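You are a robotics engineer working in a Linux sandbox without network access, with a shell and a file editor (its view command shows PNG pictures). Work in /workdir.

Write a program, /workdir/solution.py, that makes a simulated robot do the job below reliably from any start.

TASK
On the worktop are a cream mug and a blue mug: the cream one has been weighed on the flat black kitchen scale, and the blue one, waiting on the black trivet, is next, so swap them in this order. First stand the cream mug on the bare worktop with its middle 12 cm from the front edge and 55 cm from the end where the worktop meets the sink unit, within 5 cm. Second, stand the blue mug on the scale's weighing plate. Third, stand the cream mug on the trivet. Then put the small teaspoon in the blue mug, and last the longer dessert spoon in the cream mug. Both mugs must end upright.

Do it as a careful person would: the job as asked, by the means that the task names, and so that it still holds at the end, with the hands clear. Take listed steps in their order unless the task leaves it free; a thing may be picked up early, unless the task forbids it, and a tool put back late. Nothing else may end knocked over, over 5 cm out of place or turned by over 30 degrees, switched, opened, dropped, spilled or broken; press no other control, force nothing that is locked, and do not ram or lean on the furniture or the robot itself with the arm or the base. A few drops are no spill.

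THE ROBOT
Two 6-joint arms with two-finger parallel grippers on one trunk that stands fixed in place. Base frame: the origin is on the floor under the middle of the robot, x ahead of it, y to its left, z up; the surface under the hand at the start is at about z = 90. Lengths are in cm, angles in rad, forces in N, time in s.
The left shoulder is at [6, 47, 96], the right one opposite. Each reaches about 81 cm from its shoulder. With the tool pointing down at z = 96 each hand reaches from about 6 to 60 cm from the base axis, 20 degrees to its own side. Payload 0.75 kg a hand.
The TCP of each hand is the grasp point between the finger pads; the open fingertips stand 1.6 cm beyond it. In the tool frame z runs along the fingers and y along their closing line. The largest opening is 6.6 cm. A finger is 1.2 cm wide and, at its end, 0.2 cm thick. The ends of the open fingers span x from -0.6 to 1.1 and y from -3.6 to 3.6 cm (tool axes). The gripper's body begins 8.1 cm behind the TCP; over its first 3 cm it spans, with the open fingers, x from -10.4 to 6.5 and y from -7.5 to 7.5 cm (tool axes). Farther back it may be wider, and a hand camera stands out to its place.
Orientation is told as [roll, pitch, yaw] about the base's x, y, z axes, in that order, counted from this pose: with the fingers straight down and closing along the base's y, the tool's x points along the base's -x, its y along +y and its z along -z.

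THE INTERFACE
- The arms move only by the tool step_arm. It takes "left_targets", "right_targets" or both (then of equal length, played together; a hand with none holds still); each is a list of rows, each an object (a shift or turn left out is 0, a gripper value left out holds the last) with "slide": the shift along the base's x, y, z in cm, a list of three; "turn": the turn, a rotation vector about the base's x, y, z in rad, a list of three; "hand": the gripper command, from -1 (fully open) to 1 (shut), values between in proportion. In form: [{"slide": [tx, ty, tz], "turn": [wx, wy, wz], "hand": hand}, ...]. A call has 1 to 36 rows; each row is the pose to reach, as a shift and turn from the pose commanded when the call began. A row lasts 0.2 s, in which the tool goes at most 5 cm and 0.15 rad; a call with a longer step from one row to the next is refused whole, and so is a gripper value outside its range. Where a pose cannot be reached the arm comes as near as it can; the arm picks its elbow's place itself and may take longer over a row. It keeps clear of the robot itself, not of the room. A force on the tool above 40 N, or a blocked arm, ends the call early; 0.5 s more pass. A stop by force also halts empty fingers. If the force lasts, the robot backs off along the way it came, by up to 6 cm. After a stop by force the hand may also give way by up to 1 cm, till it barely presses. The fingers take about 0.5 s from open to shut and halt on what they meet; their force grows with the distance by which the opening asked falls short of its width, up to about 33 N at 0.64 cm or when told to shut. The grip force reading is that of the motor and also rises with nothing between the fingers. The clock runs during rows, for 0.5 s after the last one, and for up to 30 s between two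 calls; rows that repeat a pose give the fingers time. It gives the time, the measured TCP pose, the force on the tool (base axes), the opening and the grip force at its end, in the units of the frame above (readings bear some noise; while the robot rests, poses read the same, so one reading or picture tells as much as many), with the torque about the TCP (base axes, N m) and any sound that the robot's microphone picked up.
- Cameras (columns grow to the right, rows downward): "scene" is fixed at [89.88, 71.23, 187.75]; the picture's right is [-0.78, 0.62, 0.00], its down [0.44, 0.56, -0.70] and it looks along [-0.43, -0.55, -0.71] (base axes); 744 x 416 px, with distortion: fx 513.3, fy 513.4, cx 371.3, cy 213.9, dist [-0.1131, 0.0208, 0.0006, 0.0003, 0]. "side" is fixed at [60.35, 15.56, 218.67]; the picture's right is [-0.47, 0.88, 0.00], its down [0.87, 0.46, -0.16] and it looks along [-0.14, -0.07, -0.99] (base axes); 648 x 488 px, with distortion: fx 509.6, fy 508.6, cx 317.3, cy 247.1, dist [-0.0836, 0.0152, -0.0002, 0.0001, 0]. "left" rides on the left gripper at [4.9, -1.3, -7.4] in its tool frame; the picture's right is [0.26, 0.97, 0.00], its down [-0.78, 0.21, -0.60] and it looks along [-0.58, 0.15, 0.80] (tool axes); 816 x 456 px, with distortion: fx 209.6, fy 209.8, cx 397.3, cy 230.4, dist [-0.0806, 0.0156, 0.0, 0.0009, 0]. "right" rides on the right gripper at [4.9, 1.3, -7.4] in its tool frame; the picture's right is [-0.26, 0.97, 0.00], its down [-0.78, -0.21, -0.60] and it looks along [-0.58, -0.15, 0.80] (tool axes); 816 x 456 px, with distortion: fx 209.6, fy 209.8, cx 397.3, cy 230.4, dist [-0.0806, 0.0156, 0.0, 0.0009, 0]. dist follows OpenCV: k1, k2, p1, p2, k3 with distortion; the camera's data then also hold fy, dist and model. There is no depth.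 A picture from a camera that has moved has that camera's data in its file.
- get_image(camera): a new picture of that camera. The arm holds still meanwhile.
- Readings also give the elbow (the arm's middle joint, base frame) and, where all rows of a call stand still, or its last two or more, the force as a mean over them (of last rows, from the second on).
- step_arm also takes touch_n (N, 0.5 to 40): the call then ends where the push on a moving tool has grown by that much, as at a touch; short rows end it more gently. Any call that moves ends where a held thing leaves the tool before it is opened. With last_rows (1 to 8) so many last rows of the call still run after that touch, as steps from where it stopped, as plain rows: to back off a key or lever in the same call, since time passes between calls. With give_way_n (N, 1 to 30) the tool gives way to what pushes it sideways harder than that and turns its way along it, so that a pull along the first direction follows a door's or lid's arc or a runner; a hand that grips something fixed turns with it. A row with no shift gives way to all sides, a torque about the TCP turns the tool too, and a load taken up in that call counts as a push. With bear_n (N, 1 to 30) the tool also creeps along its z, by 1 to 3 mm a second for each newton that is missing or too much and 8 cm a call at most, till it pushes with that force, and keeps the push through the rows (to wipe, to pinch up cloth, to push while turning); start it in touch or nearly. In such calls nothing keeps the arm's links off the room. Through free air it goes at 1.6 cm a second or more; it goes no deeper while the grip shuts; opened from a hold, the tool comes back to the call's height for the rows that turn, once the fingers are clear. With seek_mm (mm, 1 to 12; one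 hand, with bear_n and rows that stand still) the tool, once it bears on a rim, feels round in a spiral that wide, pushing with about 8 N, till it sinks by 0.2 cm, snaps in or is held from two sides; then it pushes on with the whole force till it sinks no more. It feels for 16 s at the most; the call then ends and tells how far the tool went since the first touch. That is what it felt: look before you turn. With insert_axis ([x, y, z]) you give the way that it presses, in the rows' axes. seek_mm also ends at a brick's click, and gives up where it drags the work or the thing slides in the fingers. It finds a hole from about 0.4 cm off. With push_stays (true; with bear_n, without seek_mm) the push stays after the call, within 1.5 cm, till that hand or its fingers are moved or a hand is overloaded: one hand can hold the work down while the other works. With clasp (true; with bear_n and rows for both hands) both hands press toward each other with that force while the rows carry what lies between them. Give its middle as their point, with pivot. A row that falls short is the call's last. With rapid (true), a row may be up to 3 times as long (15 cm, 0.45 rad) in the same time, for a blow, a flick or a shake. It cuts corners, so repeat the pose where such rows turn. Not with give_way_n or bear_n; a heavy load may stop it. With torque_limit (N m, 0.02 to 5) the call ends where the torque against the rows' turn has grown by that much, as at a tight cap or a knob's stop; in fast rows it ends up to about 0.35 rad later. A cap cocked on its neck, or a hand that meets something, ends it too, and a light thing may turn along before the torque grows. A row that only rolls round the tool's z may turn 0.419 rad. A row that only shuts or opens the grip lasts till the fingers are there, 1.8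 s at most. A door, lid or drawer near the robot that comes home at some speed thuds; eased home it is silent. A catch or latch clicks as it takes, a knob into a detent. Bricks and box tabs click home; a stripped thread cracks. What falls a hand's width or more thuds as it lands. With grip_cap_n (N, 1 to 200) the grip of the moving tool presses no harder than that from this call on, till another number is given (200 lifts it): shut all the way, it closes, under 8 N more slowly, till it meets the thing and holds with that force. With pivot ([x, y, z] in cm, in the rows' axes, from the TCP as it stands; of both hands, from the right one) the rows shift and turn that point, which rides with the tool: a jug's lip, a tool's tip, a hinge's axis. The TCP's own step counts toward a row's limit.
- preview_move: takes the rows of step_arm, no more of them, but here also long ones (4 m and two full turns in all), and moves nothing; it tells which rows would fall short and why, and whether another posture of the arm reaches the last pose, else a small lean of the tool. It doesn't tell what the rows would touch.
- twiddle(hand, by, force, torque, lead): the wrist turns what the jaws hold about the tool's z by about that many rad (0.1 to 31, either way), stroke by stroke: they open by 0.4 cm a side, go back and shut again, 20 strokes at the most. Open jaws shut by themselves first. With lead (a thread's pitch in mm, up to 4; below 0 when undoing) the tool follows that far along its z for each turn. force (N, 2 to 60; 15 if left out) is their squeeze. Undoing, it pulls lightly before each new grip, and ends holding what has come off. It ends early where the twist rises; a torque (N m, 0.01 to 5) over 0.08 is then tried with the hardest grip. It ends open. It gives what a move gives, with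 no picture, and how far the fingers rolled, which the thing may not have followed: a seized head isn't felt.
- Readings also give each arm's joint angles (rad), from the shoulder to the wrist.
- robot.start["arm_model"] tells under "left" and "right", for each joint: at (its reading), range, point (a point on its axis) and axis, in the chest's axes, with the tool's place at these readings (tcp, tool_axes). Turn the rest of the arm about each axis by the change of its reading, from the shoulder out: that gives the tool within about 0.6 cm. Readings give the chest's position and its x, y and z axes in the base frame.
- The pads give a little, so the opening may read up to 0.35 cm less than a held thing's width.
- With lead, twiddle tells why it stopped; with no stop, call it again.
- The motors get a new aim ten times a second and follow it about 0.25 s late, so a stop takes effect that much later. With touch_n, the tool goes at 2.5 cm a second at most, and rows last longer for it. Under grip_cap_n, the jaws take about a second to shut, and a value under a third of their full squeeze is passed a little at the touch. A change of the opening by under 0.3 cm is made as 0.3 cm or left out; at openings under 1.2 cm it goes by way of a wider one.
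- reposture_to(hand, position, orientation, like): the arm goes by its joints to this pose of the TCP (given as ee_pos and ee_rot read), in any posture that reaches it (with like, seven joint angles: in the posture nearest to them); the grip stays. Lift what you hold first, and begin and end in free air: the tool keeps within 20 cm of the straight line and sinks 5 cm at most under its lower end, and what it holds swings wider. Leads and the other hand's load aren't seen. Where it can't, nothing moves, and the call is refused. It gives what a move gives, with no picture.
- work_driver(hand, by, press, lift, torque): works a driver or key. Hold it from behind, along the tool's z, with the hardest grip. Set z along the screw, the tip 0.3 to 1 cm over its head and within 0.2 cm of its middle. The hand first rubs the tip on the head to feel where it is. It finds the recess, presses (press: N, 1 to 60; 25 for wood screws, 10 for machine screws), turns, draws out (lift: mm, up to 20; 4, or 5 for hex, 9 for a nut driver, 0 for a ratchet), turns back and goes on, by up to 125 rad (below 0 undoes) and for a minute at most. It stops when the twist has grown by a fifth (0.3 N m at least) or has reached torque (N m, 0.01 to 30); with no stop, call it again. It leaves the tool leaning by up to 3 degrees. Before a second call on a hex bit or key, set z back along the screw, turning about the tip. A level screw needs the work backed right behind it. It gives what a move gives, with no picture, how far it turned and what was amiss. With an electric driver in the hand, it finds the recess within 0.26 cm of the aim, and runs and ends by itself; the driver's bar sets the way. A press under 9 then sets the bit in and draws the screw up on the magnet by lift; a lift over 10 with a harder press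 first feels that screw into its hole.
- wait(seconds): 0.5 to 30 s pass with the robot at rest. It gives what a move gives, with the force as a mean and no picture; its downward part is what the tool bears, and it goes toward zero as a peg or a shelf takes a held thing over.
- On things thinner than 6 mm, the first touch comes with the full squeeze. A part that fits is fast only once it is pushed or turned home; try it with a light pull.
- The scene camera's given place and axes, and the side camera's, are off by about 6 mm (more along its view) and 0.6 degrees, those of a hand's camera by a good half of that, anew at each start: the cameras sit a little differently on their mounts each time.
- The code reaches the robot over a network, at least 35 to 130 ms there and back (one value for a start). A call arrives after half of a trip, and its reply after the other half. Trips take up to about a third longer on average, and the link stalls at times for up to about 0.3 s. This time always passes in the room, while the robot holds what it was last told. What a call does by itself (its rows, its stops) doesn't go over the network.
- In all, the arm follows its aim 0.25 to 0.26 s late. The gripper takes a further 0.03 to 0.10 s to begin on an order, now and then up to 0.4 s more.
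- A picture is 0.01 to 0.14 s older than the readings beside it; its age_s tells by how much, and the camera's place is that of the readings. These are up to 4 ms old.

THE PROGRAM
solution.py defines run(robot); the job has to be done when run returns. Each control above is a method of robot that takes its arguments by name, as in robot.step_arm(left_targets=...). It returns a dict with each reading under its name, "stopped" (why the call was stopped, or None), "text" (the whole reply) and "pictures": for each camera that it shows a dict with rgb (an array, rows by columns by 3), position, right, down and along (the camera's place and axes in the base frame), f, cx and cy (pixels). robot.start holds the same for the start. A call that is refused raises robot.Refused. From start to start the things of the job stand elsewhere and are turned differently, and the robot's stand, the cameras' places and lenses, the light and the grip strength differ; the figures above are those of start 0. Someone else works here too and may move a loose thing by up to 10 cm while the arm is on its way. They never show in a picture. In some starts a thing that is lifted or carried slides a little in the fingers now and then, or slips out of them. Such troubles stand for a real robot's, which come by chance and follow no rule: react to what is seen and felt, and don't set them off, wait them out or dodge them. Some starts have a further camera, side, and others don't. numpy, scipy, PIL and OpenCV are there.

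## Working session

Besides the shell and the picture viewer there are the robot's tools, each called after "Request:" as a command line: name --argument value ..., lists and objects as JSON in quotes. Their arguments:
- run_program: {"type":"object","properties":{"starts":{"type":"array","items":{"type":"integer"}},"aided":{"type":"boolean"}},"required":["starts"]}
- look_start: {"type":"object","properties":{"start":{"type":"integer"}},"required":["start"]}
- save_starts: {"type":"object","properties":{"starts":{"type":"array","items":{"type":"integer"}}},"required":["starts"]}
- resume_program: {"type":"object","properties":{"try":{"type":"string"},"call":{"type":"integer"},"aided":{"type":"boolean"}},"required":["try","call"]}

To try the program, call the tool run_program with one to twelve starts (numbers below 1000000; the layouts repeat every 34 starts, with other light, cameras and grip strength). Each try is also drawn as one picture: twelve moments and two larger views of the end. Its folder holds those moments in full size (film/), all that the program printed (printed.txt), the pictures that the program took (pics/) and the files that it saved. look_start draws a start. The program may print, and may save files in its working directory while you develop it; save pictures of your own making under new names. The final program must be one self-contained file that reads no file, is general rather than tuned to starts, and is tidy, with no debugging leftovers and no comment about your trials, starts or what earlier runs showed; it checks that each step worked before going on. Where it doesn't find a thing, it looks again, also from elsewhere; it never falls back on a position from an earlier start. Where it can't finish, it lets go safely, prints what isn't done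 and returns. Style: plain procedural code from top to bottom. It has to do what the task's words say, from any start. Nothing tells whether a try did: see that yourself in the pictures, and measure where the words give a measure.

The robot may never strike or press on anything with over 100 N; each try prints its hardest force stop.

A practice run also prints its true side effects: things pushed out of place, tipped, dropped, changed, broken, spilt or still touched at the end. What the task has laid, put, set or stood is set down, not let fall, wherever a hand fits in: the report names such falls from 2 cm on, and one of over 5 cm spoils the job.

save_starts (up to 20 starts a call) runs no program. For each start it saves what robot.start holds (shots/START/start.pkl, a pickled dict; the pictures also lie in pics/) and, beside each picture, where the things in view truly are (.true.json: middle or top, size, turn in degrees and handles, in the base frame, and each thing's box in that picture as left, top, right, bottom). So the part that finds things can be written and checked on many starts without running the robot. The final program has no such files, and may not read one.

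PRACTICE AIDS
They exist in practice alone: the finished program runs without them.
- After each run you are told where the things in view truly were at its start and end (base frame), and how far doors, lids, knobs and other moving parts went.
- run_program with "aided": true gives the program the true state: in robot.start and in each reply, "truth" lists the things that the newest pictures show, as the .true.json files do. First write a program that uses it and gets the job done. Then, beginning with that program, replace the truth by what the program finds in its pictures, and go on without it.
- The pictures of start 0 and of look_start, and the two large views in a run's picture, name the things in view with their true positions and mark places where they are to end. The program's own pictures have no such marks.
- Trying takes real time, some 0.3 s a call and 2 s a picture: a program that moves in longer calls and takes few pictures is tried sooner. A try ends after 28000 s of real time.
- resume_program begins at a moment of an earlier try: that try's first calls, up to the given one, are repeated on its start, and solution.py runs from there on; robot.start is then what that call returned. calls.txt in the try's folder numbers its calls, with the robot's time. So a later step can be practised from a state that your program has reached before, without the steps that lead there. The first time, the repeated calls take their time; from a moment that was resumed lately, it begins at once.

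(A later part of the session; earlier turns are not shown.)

View /workdir/v/a.png

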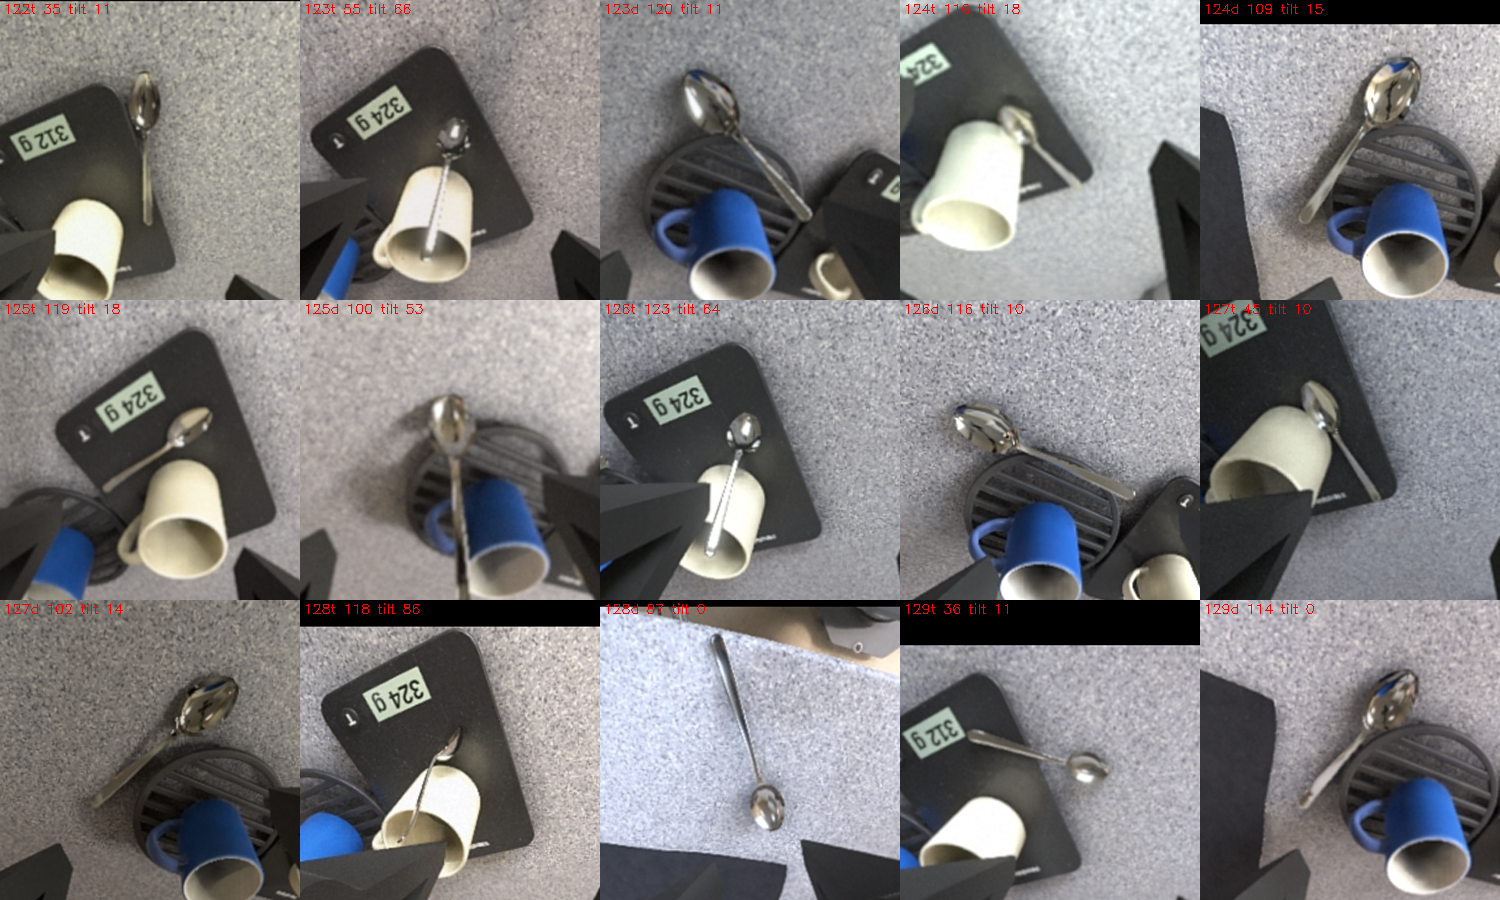

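```bash
cd /workdir && sh dev/mk.sh dbg && wc -l src/*.py && cat dev/mk.sh && cat src/a_head.py src/b_geom.py
```

```text
   51 src/a_head.py
  227 src/b_geom.py
  340 src/c_arm.py
  374 src/d_see.py
  485 src/e_job.py
 1477 total
cd /workdir
case $1 in
 truth) cat src/[abce]_*.py dev/truthfind.py dev/dbg.py > solution.py;;
 dbg) cat src/[a-y]_*.py dev/dbg.py > solution.py;;
 drop) cat src/[a-y]_*.py dev/dbg.py dev/drop.py > solution.py;;
 final) cat src/[a-y]_*.py > solution.py;;
esac
"""Swap two mugs between a kitchen scale and a trivet, then put a spoon in each.

The speckle of the worktop serves as a map: every hand picture is matched to it, which
gives the true pose of the hand and calibrates the arm. Things are found by fitting their
shapes to the pictures. Mugs are carried by a pinch on the rim, spoons by the handle's end.
Lengths are in cm and angles in rad, in the base frame.
"""
import re

import cv2
import numpy as np
from scipy.ndimage import maximum_filter1d
from scipy.optimize import least_squares
from scipy.spatial.transform import Rotation

HANDS = ("left", "right")
UP = np.array([0.0, 0.0, 1.0])
TOP = 90.0                          # height of the worktop
AREA = (14, 92, -70, 76)            # mapped part of its plane: x from, x to, y from, y to
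CELL = 0.2                          # cell size of the speckle map

JOINTS = [0, 1, 3, 4, 5, 6]         # the readings that belong to real joints
TOOL_DOWN = np.diag([-1.0, 1.0, -1.0])
FULL_OPENING = 6.6
FINGERTIP = 1.6                     # how far the fingers stand beyond the grasp point
FINGER_OUTLINE = np.array([[0.94, 4.32, -0.5], [0.52, 3.33, 1.6], [-0.45, 3.3, 1.6], [-0.82, 3.3, -0.5]])
FINGER = np.array([[[0.8, -0.15, 1.8], [-0.8, -0.15, 1.8], [-0.8, 0.5, 1.8], [0.8, 0.5, 1.8]],
                   [[2.9, -0.15, -8.5], [-3.8, -0.15, -8.5], [-3.8, 4.6, -8.5], [2.9, 4.6, -8.5]]])     # as a wedge
GRIPPER = np.array([[0, -3.5, -4.5, 2.0], [0, 3.5, -4.5, 2.0], [0, -5.5, -9.6, 2.4], [0, 5.5, -9.6, 2.4],
                    [4.9, 0, -8.3, 2.8], [-7.6, 0, -10.5, 3.2], [-11, 0, -13.5, 3.6], [-3, 0, -10, 2.6], [0, 0, -15, 3.5],
                    [0, 0, -20, 3.5], [0, 0, 0, 1.6]])         # as balls: x, y, z in the tool frame, radius
SAFE_HEIGHT = 114.0                 # at which a hand clears the mugs and the spoons in them

MUGS = ("cream mug", "blue mug")
MUG_RADIUS, MUG_WALL, MUG_HEIGHT, MUG_FLOOR, MUG_HANDLE = 3.9, 0.4, 9.5, 1.0, 7.7
MUG_MIDDLE = 0.9                    # from its axis toward its handle
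STANDS = ("scale", "trivet")
STAND_HEIGHT = 1.8
CARRYING_HEIGHT = 94.2              # of a mug's foot
SCALE_BODY = np.array([[-12.8, -8.5], [9.2, 8.5]])             # corners, from the middle of its plate
TRIVET_RADIUS = 9.0
SPOONS = {"dessert spoon": 18.9, "teaspoon": 14.0}             # their lengths
SPOON_GRIP = 11.8                   # from the tip of the bowl
HANDLE_WIDTH = 0.82                 # as the fingers read it there
PARKING = (12.0, 55.0)              # from the front edge and from the sink end


class Trouble(Exception):
    """A step cannot be done."""


# ---------------------------------------------------------------- geometry and cameras

def turn(vector):
    return Rotation.from_rotvec(vector).as_matrix()


def turn_of(matrix):
    return Rotation.from_matrix(matrix).as_rotvec()


def level(angle):
    """Level unit vector(s) at this heading."""
    return np.stack([np.cos(angle), np.sin(angle), np.zeros_like(angle)], -1)


def wrap(angle):
    return (angle + np.pi) % (2 * np.pi) - np.pi


def at_height(xy, z):
    xy = np.asarray(xy, float)[..., :2]
    return np.concatenate([xy, np.full(xy.shape[:-1] + (1,), z)], -1)


def length(vectors):
    return np.linalg.norm(vectors, axis=-1)


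def unit(vectors):
    return vectors / length(vectors)[..., None]


def blur(image, sigma):
    return cv2.GaussianBlur(image, (0, 0), sigma)


def sample(image, pixels):
    """Values of an image at an array of (column, row) positions."""
    grid = pixels.reshape(len(pixels), -1, 2).astype(np.float32)
    values = cv2.remap(image, grid, None, cv2.INTER_LINEAR, borderMode=cv2.BORDER_REPLICATE)
    return values.reshape(pixels.shape[:-1] + image.shape[2:])


def climb(score, guesses, spread, rounds=7, tries=150):
    """Maximise a vectorised score by a narrowing random search from some guesses. Gives the place and its score."""
    random = np.random.default_rng(0)
    best, spread = np.atleast_2d(guesses), np.array(spread, float)
    for _ in range(rounds):
        around = np.resize(best, (tries + 8 * len(best), len(spread)))
        trials = np.r_[best, around + spread * random.standard_normal(around.shape)]
        scores = score(trials)
        best, spread = trials[np.argsort(-scores)[:len(best) // 3 + 1]], spread * 0.6
    return best[0], scores.max()


def camera_of(picture):
    u, _, vt = np.linalg.svd(np.array([picture["right"], picture["down"], picture["along"]], float))
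    return {"rgb": np.ascontiguousarray(picture["rgb"], np.uint8), "axes": u @ vt,
            "position": np.array(picture["position"], float),
            "focal": np.array([picture["f"], picture.get("fy", picture["f"])], float),
            "centre": np.array([picture["cx"], picture["cy"]], float),
            "dist": np.array(picture.get("dist", np.zeros(5)), float)}


def shifted(camera, change):
    """The camera turned by change[:3] and moved by change[3:]."""
    return dict(camera, axes=camera["axes"] @ turn(change[:3]).T, position=camera["position"] + change[3:])


def project(camera, points):
    local = (points - camera["position"]) @ camera["axes"].T
    depth = np.maximum(local[..., 2], 1e-3)
    x, y = local[..., 0] / depth, local[..., 1] / depth
    k1, k2, p1, p2, k3 = camera["dist"]
    r2 = np.minimum(x * x + y * y, 9.0)
    gain = 1 + r2 * (k1 + r2 * (k2 + r2 * k3))
    bent = np.stack([x * gain + 2 * p1 * x * y + p2 * (r2 + 2 * x * x),
                     y * gain + 2 * p2 * x * y + p1 * (r2 + 2 * y * y)], -1)
    return np.clip(bent * camera["focal"] + camera["centre"], -3000, 3000)


def in_picture(camera, pixels):
    rows, columns = camera["rgb"].shape[:2]
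    return ((pixels > 1) & (pixels < [columns - 2, rows - 2])).all(-1)


def on_worktop(position, rays):
    return position[:2] + rays[..., :2] * (TOP - position[2]) / np.minimum(rays[..., 2:], -1e-3)


def grid_of(box, cell, z):
    """Middles of the cells of a level box; rows run along x and columns along y."""
    xs = np.arange(box[0] + cell / 2, box[1], cell)
    ys = np.arange(box[2] + cell / 2, box[3], cell)
    return at_height(np.stack(np.meshgrid(xs, ys, indexing="ij"), -1), z)


def gray_of(camera):
    return cv2.cvtColor(camera["rgb"], cv2.COLOR_RGB2GRAY).astype(np.float32)


# ---------------------------------------------------------------- true camera poses from the speckle

def speckle(camera, box):
    """The fine pattern of the worktop as seen from above, at unit contrast; zero out of view."""
    pixels = project(camera, grid_of(box, CELL / 2, TOP))
    image = cv2.resize(sample(gray_of(camera), pixels), None, fx=0.5, fy=0.5, interpolation=cv2.INTER_AREA)
    fine = blur(image, 0.6) - blur(image, 2.0)
    return fine / np.sqrt(blur(fine * fine, 3) + 0.7) * in_picture(camera, pixels[::2, ::2])


def speckle_matches(camera, chart, search, box, step=3.0):
    """Patches of a picture: where its pose puts them, where the map has them, and how well they match."""
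    pattern = speckle(camera, box)
    size, margin, stride = round(5.0 / CELL), round(search / CELL), round(step / CELL)
    chart = np.pad(chart, margin)[round((box[0] - AREA[0]) / CELL):, round((box[2] - AREA[2]) / CELL):]
    found = []
    for i in range(0, pattern.shape[0] - size, stride):
        for j in range(0, pattern.shape[1] - size, stride):
            patch = pattern[i:i + size, j:j + size]
            if patch.std() < 0.6 or not patch.all():
                continue
            window = chart[i:i + size + 2 * margin, j:j + size + 2 * margin]
            fit = cv2.matchTemplate(window, patch, cv2.TM_CCORR) / (patch.size * patch.std())
            _, peak, _, (column, row) = cv2.minMaxLoc(fit)
            if peak < 0.36 or min(row, column) == 0 or max(row, column) == 2 * margin:
                continue
            near = fit[row - 1:row + 2, column - 1:column + 2]
            skew = (near[2, 0] + near[0, 2] - near[2, 2] - near[0, 0]) / 4
            bend = np.array([[2 * peak - near[0, 1] - near[2, 1], skew], [skew, 2 * peak - near[1, 0] - near[1, 2]]])
            if np.linalg.eigvalsh(bend)[0] < 0.06 * peak:
                continue
            fraction = np.linalg.solve(bend, [near[2, 1] - near[0, 1], near[1, 2] - near[1, 0]]) / 2
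            seen = np.array([box[0], box[2]]) + (np.array([i, j]) + size / 2) * CELL
            found.append([*seen, *(seen + (np.array([row, column]) - margin + fraction) * CELL), peak])
    found = np.array(found).reshape(-1, 5)
    return found[:, :2], found[:, 2:4], found[:, 4]


def box_seen(camera):
    """The part of the map that is near enough to a camera for its speckle to show."""
    x, y = np.round(camera["position"][:2])
    reach = 200 if camera["position"][2] > TOP + 60 else 45
    return max(AREA[0], x - reach), min(AREA[1], x + reach), max(AREA[2], y - reach), min(AREA[3], y + reach)


def slant_noise(rays):
    """Relative uncertainty of a point on the worktop that is seen along these rays."""
    return (0.6 + 0.25 * (length(rays) / rays[:, 2]) ** 2)[:, None]


def register(camera, chart, searches):
    """The camera at the pose where its picture matches the map, or None."""
    random = np.random.default_rng(0)
    prior = 1 / np.repeat([0.08, 1.5], 3)
    change = np.zeros(6)
    for search in searches:
        current = shifted(camera, change)
        seen, true, quality = speckle_matches(current, chart, search, box_seen(camera))
        if len(seen) < 6:
            return None
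        rays = at_height(seen, TOP) - current["position"]
        noise, rays = slant_noise(rays), rays @ turn(change[:3])

        def miss(x):
            return (on_worktop(camera["position"] + x[3:], rays @ turn(x[:3]).T) - true) / noise

        error = miss(change)
        slope = np.stack([(miss(change + 1e-4 * v) - error) / 1e-4 for v in np.eye(6)], -1)
        triples = random.choice(len(seen), (400, 3), p=quality ** 4 / (quality ** 4).sum())
        a, b = slope[triples].reshape(-1, 6, 6) / 0.1, error[triples].reshape(-1, 6, 1) / 0.1
        steps = -np.linalg.solve(a.mT @ a + np.diag(prior ** 2), a.mT @ b + (prior ** 2 * change)[:, None])[..., 0]
        tolerance = 0.15 + 0.05 * search
        left = length(error + np.einsum("nij,kj->kni", slope, steps))
        best = np.argmax(np.maximum(1 - (left / tolerance) ** 2, 0) @ quality)
        good, change = left[best] < tolerance, change + steps[best]
        for _ in range(2):
            fit = least_squares(lambda x: np.r_[miss(x)[good].ravel() / 0.05, x * prior], change, loss="soft_l1")
            change = fit.x
            good = length(miss(change)) < tolerance
    if good.sum() < max(12, 0.5 * len(good)):
        return None
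    return dict(shifted(camera, change), doubt=4 * np.linalg.inv(fit.jac.T @ fit.jac))


def adjust_together(given, tools):
    """Poses of all cameras at which their views of the worktop agree and stray least from those given."""
    changes = {name: np.zeros(6) for name in given}
    for searches in ((6, 1.6), (0.8,)):
        scene = shifted(given["scene"], changes["scene"])
        chart, pairs = speckle(scene, AREA), {}
        for name in sorted(set(given) - {"scene"}):
            camera = register(shifted(given[name], changes[name]), chart, searches)
            if camera is None:
                continue
            changes[name] = np.r_[turn_of(camera["axes"].T @ given[name]["axes"]),
                                  camera["position"] - given[name]["position"]]
            seen, true, _ = speckle_matches(camera, chart, 0.8, box_seen(camera), 3.0 if name in tools else 5.0)
            good = length(seen - true) < 0.35
            own = at_height(seen[good], TOP) - camera["position"]
            other = at_height(true[good], TOP) - scene["position"]
            pairs[name] = own @ turn(changes[name][:3]), other @ turn(changes["scene"][:3]), 0.03 * slant_noise(own)
        names = ["scene", *pairs]

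        def misses(vector):
            trial = dict(zip(names, vector.reshape(-1, 6)))
            place = {name: given[name]["position"] + trial[name][3:] for name in names}
            size = (place["scene"][2] - TOP) / (scene["position"][2] - TOP)
            parts = []
            for name, (own, other, noise) in pairs.items():
                gap = (on_worktop(place[name], own @ turn(trial[name][:3]).T)
                       - on_worktop(place["scene"], other @ turn(trial["scene"][:3]).T))
                parts.append((gap / noise / size).ravel())
            for name, x in trial.items():
                if name in tools:
                    lever = tools[name] - given[name]["position"]
                    parts += [x[:3] / 0.05, (x[3:] + turn(x[:3]) @ lever - lever) / 0.4]
                else:
                    parts += [x[:3] / 0.007, given[name]["axes"] @ x[3:] / [0.5, 0.5, 0.9]]
            return np.concatenate(parts)

        fit = least_squares(misses, np.concatenate([changes[name] for name in names]), loss="soft_l1", f_scale=2,
                            x_scale=np.tile(np.repeat([0.01, 1], 3), len(names)))
        changes.update(zip(names, fit.x.reshape(-1, 6)))
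    return {name: shifted(given[name], changes[name]) for name in names}
```

```bash
cd /workdir && cat src/c_arm.py
```

```text
# ---------------------------------------------------------------- the arms

def new_arm(start, hand):
    """Model and state of an arm.

    errors holds six joint offsets and the turn and shift of the camera on its mount, then a shift of the map.
    grip is the true grasp point in the frame of the tool that carries the camera.
    """
    model, chest = start["arm_model"][hand], np.array(start["chest position"], float)
    axes = np.array(model["axis"], float)[JOINTS]
    arm = {"at": np.array(model["at"])[JOINTS], "range": np.array(model["range"])[JOINTS],
           "axes": axes / length(axes)[:, None], "points": np.array(model["point"])[JOINTS] + chest,
           "tcp": np.array(model["tcp"]) + chest,
           "tool": Rotation.from_matrix(np.array(model["tool_axes"]).T).as_matrix(),
           "errors": np.zeros(15), "doubt": np.diag(np.repeat([0.012, 0.05, 0.006, 0.3, 0.3], 3) ** 2),
           "grip": np.zeros(3), "fingertips": [], "lag bias": np.zeros((2, 6)), "load": 0.0, "adrift": 0}
    arm["shoulder"] = arm["points"][1]
    take_reading(arm, start, hand)
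    arm["command"] = arm["joints"] + lag_limits(arm, arm["joints"]).mean(0)
    camera = camera_of(start["pictures"][hand])
    position, rotation = chain(arm, arm["joints"])[:2]
    arm["mount"] = rotation.T @ (camera["position"] - position), camera["axes"] @ rotation
    return arm


def take_reading(arm, reply, hand):
    arm["joints"] = np.array(reply[hand + "_joint angles"], float)[JOINTS]
    arm["opening"] = reply[hand + "_width"]


def chain(arm, joints):
    """Position and rotation of the tool, and axes and points of the joints, by the nominal model."""
    rotation, shift, axes, points = np.eye(3), np.zeros(3), [], []
    for axis, point, step in zip(arm["axes"], arm["points"], turn(arm["axes"] * (joints - arm["at"])[:, None])):
        axes.append(rotation @ axis)
        points.append(rotation @ point + shift)
        shift, rotation = shift + rotation @ (point - step @ point), rotation @ step
    return rotation @ arm["tcp"] + shift, rotation @ arm["tool"], np.array(axes), np.array(points)


def true_chain(arm, joints, point):
    """As chain, but calibrated, and for a given point of the tool."""
    errors = arm["errors"]
    position, rotation, axes, points = chain(arm, joints + errors[:6])
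    position = position + rotation @ errors[9:12] + errors[12:]
    rotation = rotation @ turn(errors[6:9])
    return position + rotation @ point, rotation, axes, points


def pose(arm):
    """True position of the grasp point and true rotation of the tool."""
    return true_chain(arm, arm["joints"], arm["grip"])[:2]


def solve(arm, position, rotation, joints):
    """Joint readings near the given ones that put the grasp point at this pose, and by how much they miss it.

    A nearly straight wrist would have to whirl to swing sideways; there the forearm stays unrolled instead.
    """
    for _ in range(40):
        here, turned, axes, points = true_chain(arm, joints, arm["grip"])
        bent, sideways = np.clip(abs(joints[4]) / 0.3 - 0.6, 0, 1), np.cross(axes[4], axes[5])
        basis = 20 * np.array([axes[4], axes[5], np.copysign(bent, sideways @ axes[3]) * sideways])
        miss = np.r_[position - here, basis @ turn_of(rotation @ turned.T)]
        slope = np.vstack([np.cross(axes, here - points).T, basis @ axes.T])
        miss[5] -= 20 * (1 - bent) * joints[3]
        slope[5, 3] += 20 * (1 - bent)
        if length(miss) < 0.01:
            break
        change = np.linalg.solve(slope.T @ slope + np.diag([0.5, 0.5, 0.5, 8, 0.5, 8]), slope.T @ miss)
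        joints = np.clip(joints + np.clip(change, -0.3, 0.3), *joint_limits(arm))
    return joints, max(length(miss[:3]), length(miss[3:]) / 4)


def joint_limits(arm):
    """Limits with a margin. The elbow keeps a bend, as friction reads as a large force on a stretched arm."""
    low, high = arm["range"][:, 0] + 0.02, arm["range"][:, 1] - 0.02
    low[2] = 0.8
    return low, high


def heading_to(arm, point):
    return np.arctan2(point[1] - arm["shoulder"][1], point[0] - arm["shoulder"][0])


def reach_to(arm, point):
    return length(point[:2] - arm["shoulder"][:2])


def facing(arm, point, tilt, roll=0.0):
    """Rotation of a tool at this point whose fingers lean outward by tilt from straight down."""
    return turn(UP * heading_to(arm, point)) @ turn([0, -tilt, 0]) @ turn(UP * roll) @ TOOL_DOWN


def posture(arm, position, rotation):
    """Joint readings for a pose, with the elbow up and the forearm unrolled, and their miss."""
    heading = heading_to(arm, position)
    local = turn(-UP * heading) @ rotation
    tilt = np.arctan2(local[0, 2], -local[2, 2])
    roll = turn_of(turn([0, tilt, 0]) @ local @ TOOL_DOWN)[2]
    sign = np.sign(arm["axes"][:, 2])
    guess = np.array([heading * sign[0], 0.2, 1.3, 0, np.pi - 1.5 - tilt, roll * sign[5]])
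    guess[3:] -= arm["errors"][3:6]
    return solve(arm, position, rotation, guess)


def can_reach(arm, position, rotation):
    return posture(arm, position, rotation)[1] < 0.15


def lag_limits(arm, joints):
    """How far each joint's command must lead it to move it backward (row 0) or forward (row 1).

    Friction holds the shoulder and the elbow back in proportion to the weight that they lift.
    """
    position, _, _, points = chain(arm, joints)
    tool, elbow, wrist = (reach_to(arm, point) for point in (position, points[2], points[4]))
    elbow = np.copysign(elbow, joints[1] + 0.2)
    limits = np.array([[-1.5, -0.75 * (tool + wrist) / 2, -0.62 * ((tool + wrist) / 2 - elbow), -3, -5, -5],
                       [1.5, 2, 1, 3, 5, 5]])
    limits[:, [1, 2, 4]] -= arm["load"] * np.array([[0.25], [0.1]]) * [tool, tool - elbow, 3 * (tool - wrist)]
    return limits / 1000 + arm["lag bias"]


def path_to(arm, position, rotation, speed):
    """Joint readings, one set a row, on an easy way round the shoulder to a pose."""
    start, here = arm["joints"], pose(arm)[0]
    goal = posture(arm, position, rotation)[0]
    swing = turn_of(rotation @ pose(arm)[1].T)
    count = int(1.5 * max(length(position - here) / speed, np.abs(goal - start).max() / (0.06 * speed),
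                          length(swing) / (0.035 * speed))) + 1
    first, last = (np.array([heading_to(arm, p), reach_to(arm, p), p[2]]) for p in (here, position))
    path = []
    for share in (1 - np.cos(np.linspace(0, np.pi, count + 1)[1:-1])) / 2:
        heading, reach, z = first + share * (last - first)
        between = start + share * (goal - start)
        point = at_height(arm["shoulder"] + reach * level(heading), z)
        path.append(solve(arm, point, true_chain(arm, between, arm["grip"])[1], between)[0])
    return path + [goal]


def commands_for(arm, path):
    """Joint commands that make the soft joints follow a path."""
    commands, before = [], arm["joints"]
    lag = np.clip(arm["command"] - before, *(lag_limits(arm, before) + [[-0.006], [0.006]]))
    for joints in path:
        limits, change = lag_limits(arm, joints), joints - before
        moving = np.abs(change) > 0.002
        lag = np.where(moving, np.where(change > 0, limits[1], limits[0]), lag)
        before = np.where(moving, joints, before)
        commands.append(before + lag)
    return commands + commands[-1:]


def step(world, hand, rows):
    """Play rows on one arm and note the readings. Gives the reply."""
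    reply, arm = world["robot"].step_arm(**{hand + "_targets": rows}), world["arms"][hand]
    for name in HANDS:
        take_reading(world["arms"][name], reply, name)
    if reply["stopped"]:
        arm["command"], arm["adrift"] = arm["joints"], 2
    return reply


def play(world, hand, commands):
    """Send joint commands as rows of an allowed length. Gives why the arm stopped early, or None."""
    arm = world["arms"][hand]
    queue = [arm["command"]]
    for command in commands:
        (p0, r0), (p1, r1) = chain(arm, queue[-1])[:2], chain(arm, command)[:2]
        parts = int(max(length(p1 - p0) / 4.5, length(turn_of(r1 @ r0.T)) / 0.135)) + 1
        queue += list(np.linspace(queue[-1], command, parts + 1)[1:])
    for first in range(1, len(queue), 36):
        origin, base = chain(arm, arm["command"])[:2]
        part = queue[first:first + 36]
        arm["command"] = part[-1]
        reply = step(world, hand, [{"slide": (p - origin).tolist(), "turn": turn_of(r @ base.T).tolist()}
                                   for p, r, _, _ in (chain(arm, command) for command in part)])
        short = re.search(r"out of reach.*?row (\d+)", reply["text"])
        if short and not reply["stopped"]:
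            arm["command"], arm["adrift"] = part[min(int(short[1]), len(part)) - 1], 1
        if short or reply["stopped"]:
            return reply["stopped"] or "fell short"
    return None


def follow(world, hand, path, free):
    """Run along a path. Gives why the arm stopped early, or None.

    Where a free move ends tells how the joints lag or, after a stop, what the robot takes to be commanded.
    """
    arm = world["arms"][hand]
    approach = path[-1] - ([arm["joints"]] + path)[int(0.6 * len(path))]
    stopped = play(world, hand, commands_for(arm, path))
    if stopped or not free:
        return stopped
    if arm["adrift"]:
        arm["command"], arm["adrift"] = arm["command"] + arm["joints"] - path[-1], arm["adrift"] - 1
        return None
    surprise = np.clip(arm["command"] - arm["joints"] - lag_limits(arm, arm["joints"]), -0.015, 0.015)
    for joint in (0, 1, 2, 4):
        if abs(approach[joint]) > 0.002:
            side = int(approach[joint] > 0)
            arm["lag bias"][side, joint] += 0.7 * surprise[side, joint]
    return None


def move(world, hand, position, rotation, speed=3.5, within=None, free=True):
    """Bring the grasp point to a true pose; with within, correct till it is that near.

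    free is False where the way may end against something. An arm that fell short of a row, or that friction
    has stopped far out, goes on more slowly. Gives why the arm stopped early, or None.
    """
    arm = world["arms"][hand]
    for _ in range(4):
        stopped = follow(world, hand, path_to(arm, position, rotation, speed), free)
        if stopped == "fell short" or stopped and "force" in stopped and arm["joints"][2] < 1.1 and speed > 0.6:
            speed /= 2
        elif stopped or within is None or length(pose(arm)[0] - position) < within:
            break
    return stopped


def ease(world, hand, share=1.0):
    """Leave an arm where it is, but stop it from pushing on what it touches. With a small share it stays in touch."""
    arm = world["arms"][hand]
    limits = lag_limits(arm, arm["joints"])
    limits += share * ([0.6, 0.4] @ limits - limits)
    play(world, hand, [np.clip(arm["command"], *(arm["joints"] + limits))])


def set_opening(world, hand, *openings):
    """Take the fingers through these openings. If they are cut short, the arm eases its push and they go on."""
    for _ in range(4):
        reply = step(world, hand, [{"hand": 1 - 2 * opening / FULL_OPENING} for opening in openings])
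        if not reply["stopped"] and world["arms"][hand]["opening"] > openings[-1] - 0.6:
            return
        ease(world, hand)
        openings = openings[-1:]
    raise Trouble(f"the fingers of the {hand} hand are stuck")


def grasp(world, hand):
    """Shut the fingers and note where."""
    set_opening(world, hand, 0)
    world["arms"][hand]["taken at"] = pose(world["arms"][hand])


def holds(arm):
    """Whether the fingers are shut on something as thin as a rim or a handle."""
    return 0.08 < arm["opening"] < 1.8


def holds_handle(arm):
    """Whether they hold a spoon's handle squarely by its edges. One that is rolled may flip over on the way."""
    return abs(arm["opening"] - HANDLE_WIDTH) < 0.12


# ---------------------------------------------------------------- taking pictures

def hand_view(world, hand, picture):
    """A hand camera's picture with its true pose. A match with the map also improves the arm's calibration."""
    arm = world["arms"][hand]
    position, rotation, axes, points = true_chain(arm, arm["joints"], arm["mount"][0])
    expected = dict(camera_of(picture), position=position, axes=arm["mount"][1] @ rotation.T, hand=hand)
    camera = (register(expected, world["map"], (1.6, 0.8)) if arm.get("calibrated") else None) \
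        or register(expected, world["map"], (6, 1.6, 0.8))
    if camera is not None:
        lever = position - true_chain(arm, arm["joints"], np.zeros(3))[0]
        slope = np.block([[axes.T, rotation, np.zeros((3, 6))],
                          [np.cross(axes, position - points).T, np.cross(rotation.T, lever).T, rotation, np.eye(3)]])
        surprise = np.r_[turn_of(camera["axes"].T @ expected["axes"]), camera["position"] - position]
        doubt = arm["doubt"] + np.diag(np.repeat([0.001, 0.003, 0.002, 0.01, 0.05], 3) ** 2)
        noise = camera["doubt"] + np.diag(np.repeat([0.001, 0.03], 3) ** 2)
        gain = doubt @ slope.T @ np.linalg.inv(slope @ doubt @ slope.T + noise)
        arm["errors"], arm["doubt"] = arm["errors"] + gain @ surprise, doubt - gain @ slope @ doubt
        arm["calibrated"] = True
        position, rotation = true_chain(arm, arm["joints"], arm["mount"][0])[:2]
    camera = dict(expected, position=position, axes=arm["mount"][1] @ rotation.T, matched=camera is not None)
    if arm["opening"] > FULL_OPENING - 0.1 and len(arm["fingertips"]) < 7:
        find_fingertips(arm, camera)
    return camera


def find_fingertips(arm, camera):
    """Fit the outline of the open fingers, to learn where they are from the camera."""
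    origin, rotation = true_chain(arm, arm["joints"], np.zeros(3))[:2]
    image = blur(np.log(gray_of(camera) + 8), 0.8)

    def contrast(shifts):
        total = 0
        for side in (-1, 1):
            corners = project(camera, (FINGER_OUTLINE * [1, side, 1] + shifts[:, None]) @ rotation.T + origin)
            runs = np.diff(corners, axis=1)[:, :, None]
            outward = side * runs[..., ::-1] * [-1, 1] / length(runs)[..., None]
            edge = corners[:, :-1, None] + runs * np.linspace(0.08, 0.92, 10)[:, None]
            total = total + np.tanh(sample(image, edge + outward) - sample(image, edge - outward)).mean((1, 2))
        return total / 2

    shift, score = climb(contrast, [0.33, 0, 0.1], [0.35] * 3, 8, 500)
    if score > 0.3:
        arm["fingertips"].append(np.r_[shift, score])
        fits = np.array(arm["fingertips"])
        arm["grip"] = np.median(fits[fits[:, 3] > 0.85 * fits[:, 3].max(), :3], axis=0)


def look(world, name):
    """A new picture of a camera, with its true pose."""
    picture = world["robot"].get_image(camera=name)["pictures"][name]
    if name in HANDS:
        return prepared(world, hand_view(world, name, picture))
    return prepared(world, dict(world["fixed"][name], rgb=camera_of(picture)["rgb"]))


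def look_round(world, *hands):
    """New pictures of these hands' cameras and of the fixed ones."""
    return [look(world, name) for name in (*hands, *world["fixed"])]


def speckle_map(cameras):
    patterns = np.array([speckle(camera, AREA) for camera in cameras])
    return (patterns.sum(0) / np.sqrt(np.maximum((patterns != 0).sum(0), 1) ** 1.75)).astype(np.float32)


def set_up(robot):
    """Calibrate the cameras and the arms from the first pictures. Gives the world and those views."""
    start = robot.start
    pictures = dict(start["pictures"])
    for name in ("scene", *HANDS):
        if name not in pictures:
            pictures[name] = robot.get_image(camera=name)["pictures"][name]
    given = {name: camera_of(picture) for name, picture in pictures.items()}
    cameras = adjust_together(given, {hand: np.array(start[hand + "_ee_pos"]) for hand in HANDS})
    world = {"robot": robot, "fixed": {name: camera for name, camera in cameras.items() if name not in HANDS},
             "arms": {hand: new_arm(dict(start, pictures=pictures), hand) for hand in HANDS}, "things": {}}
    world["map"] = speckle_map(world["fixed"].values())
    views = [*world["fixed"].values(), *(hand_view(world, hand, pictures[hand]) for hand in HANDS)]
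    return world, [prepared(world, view) for view in views]
```

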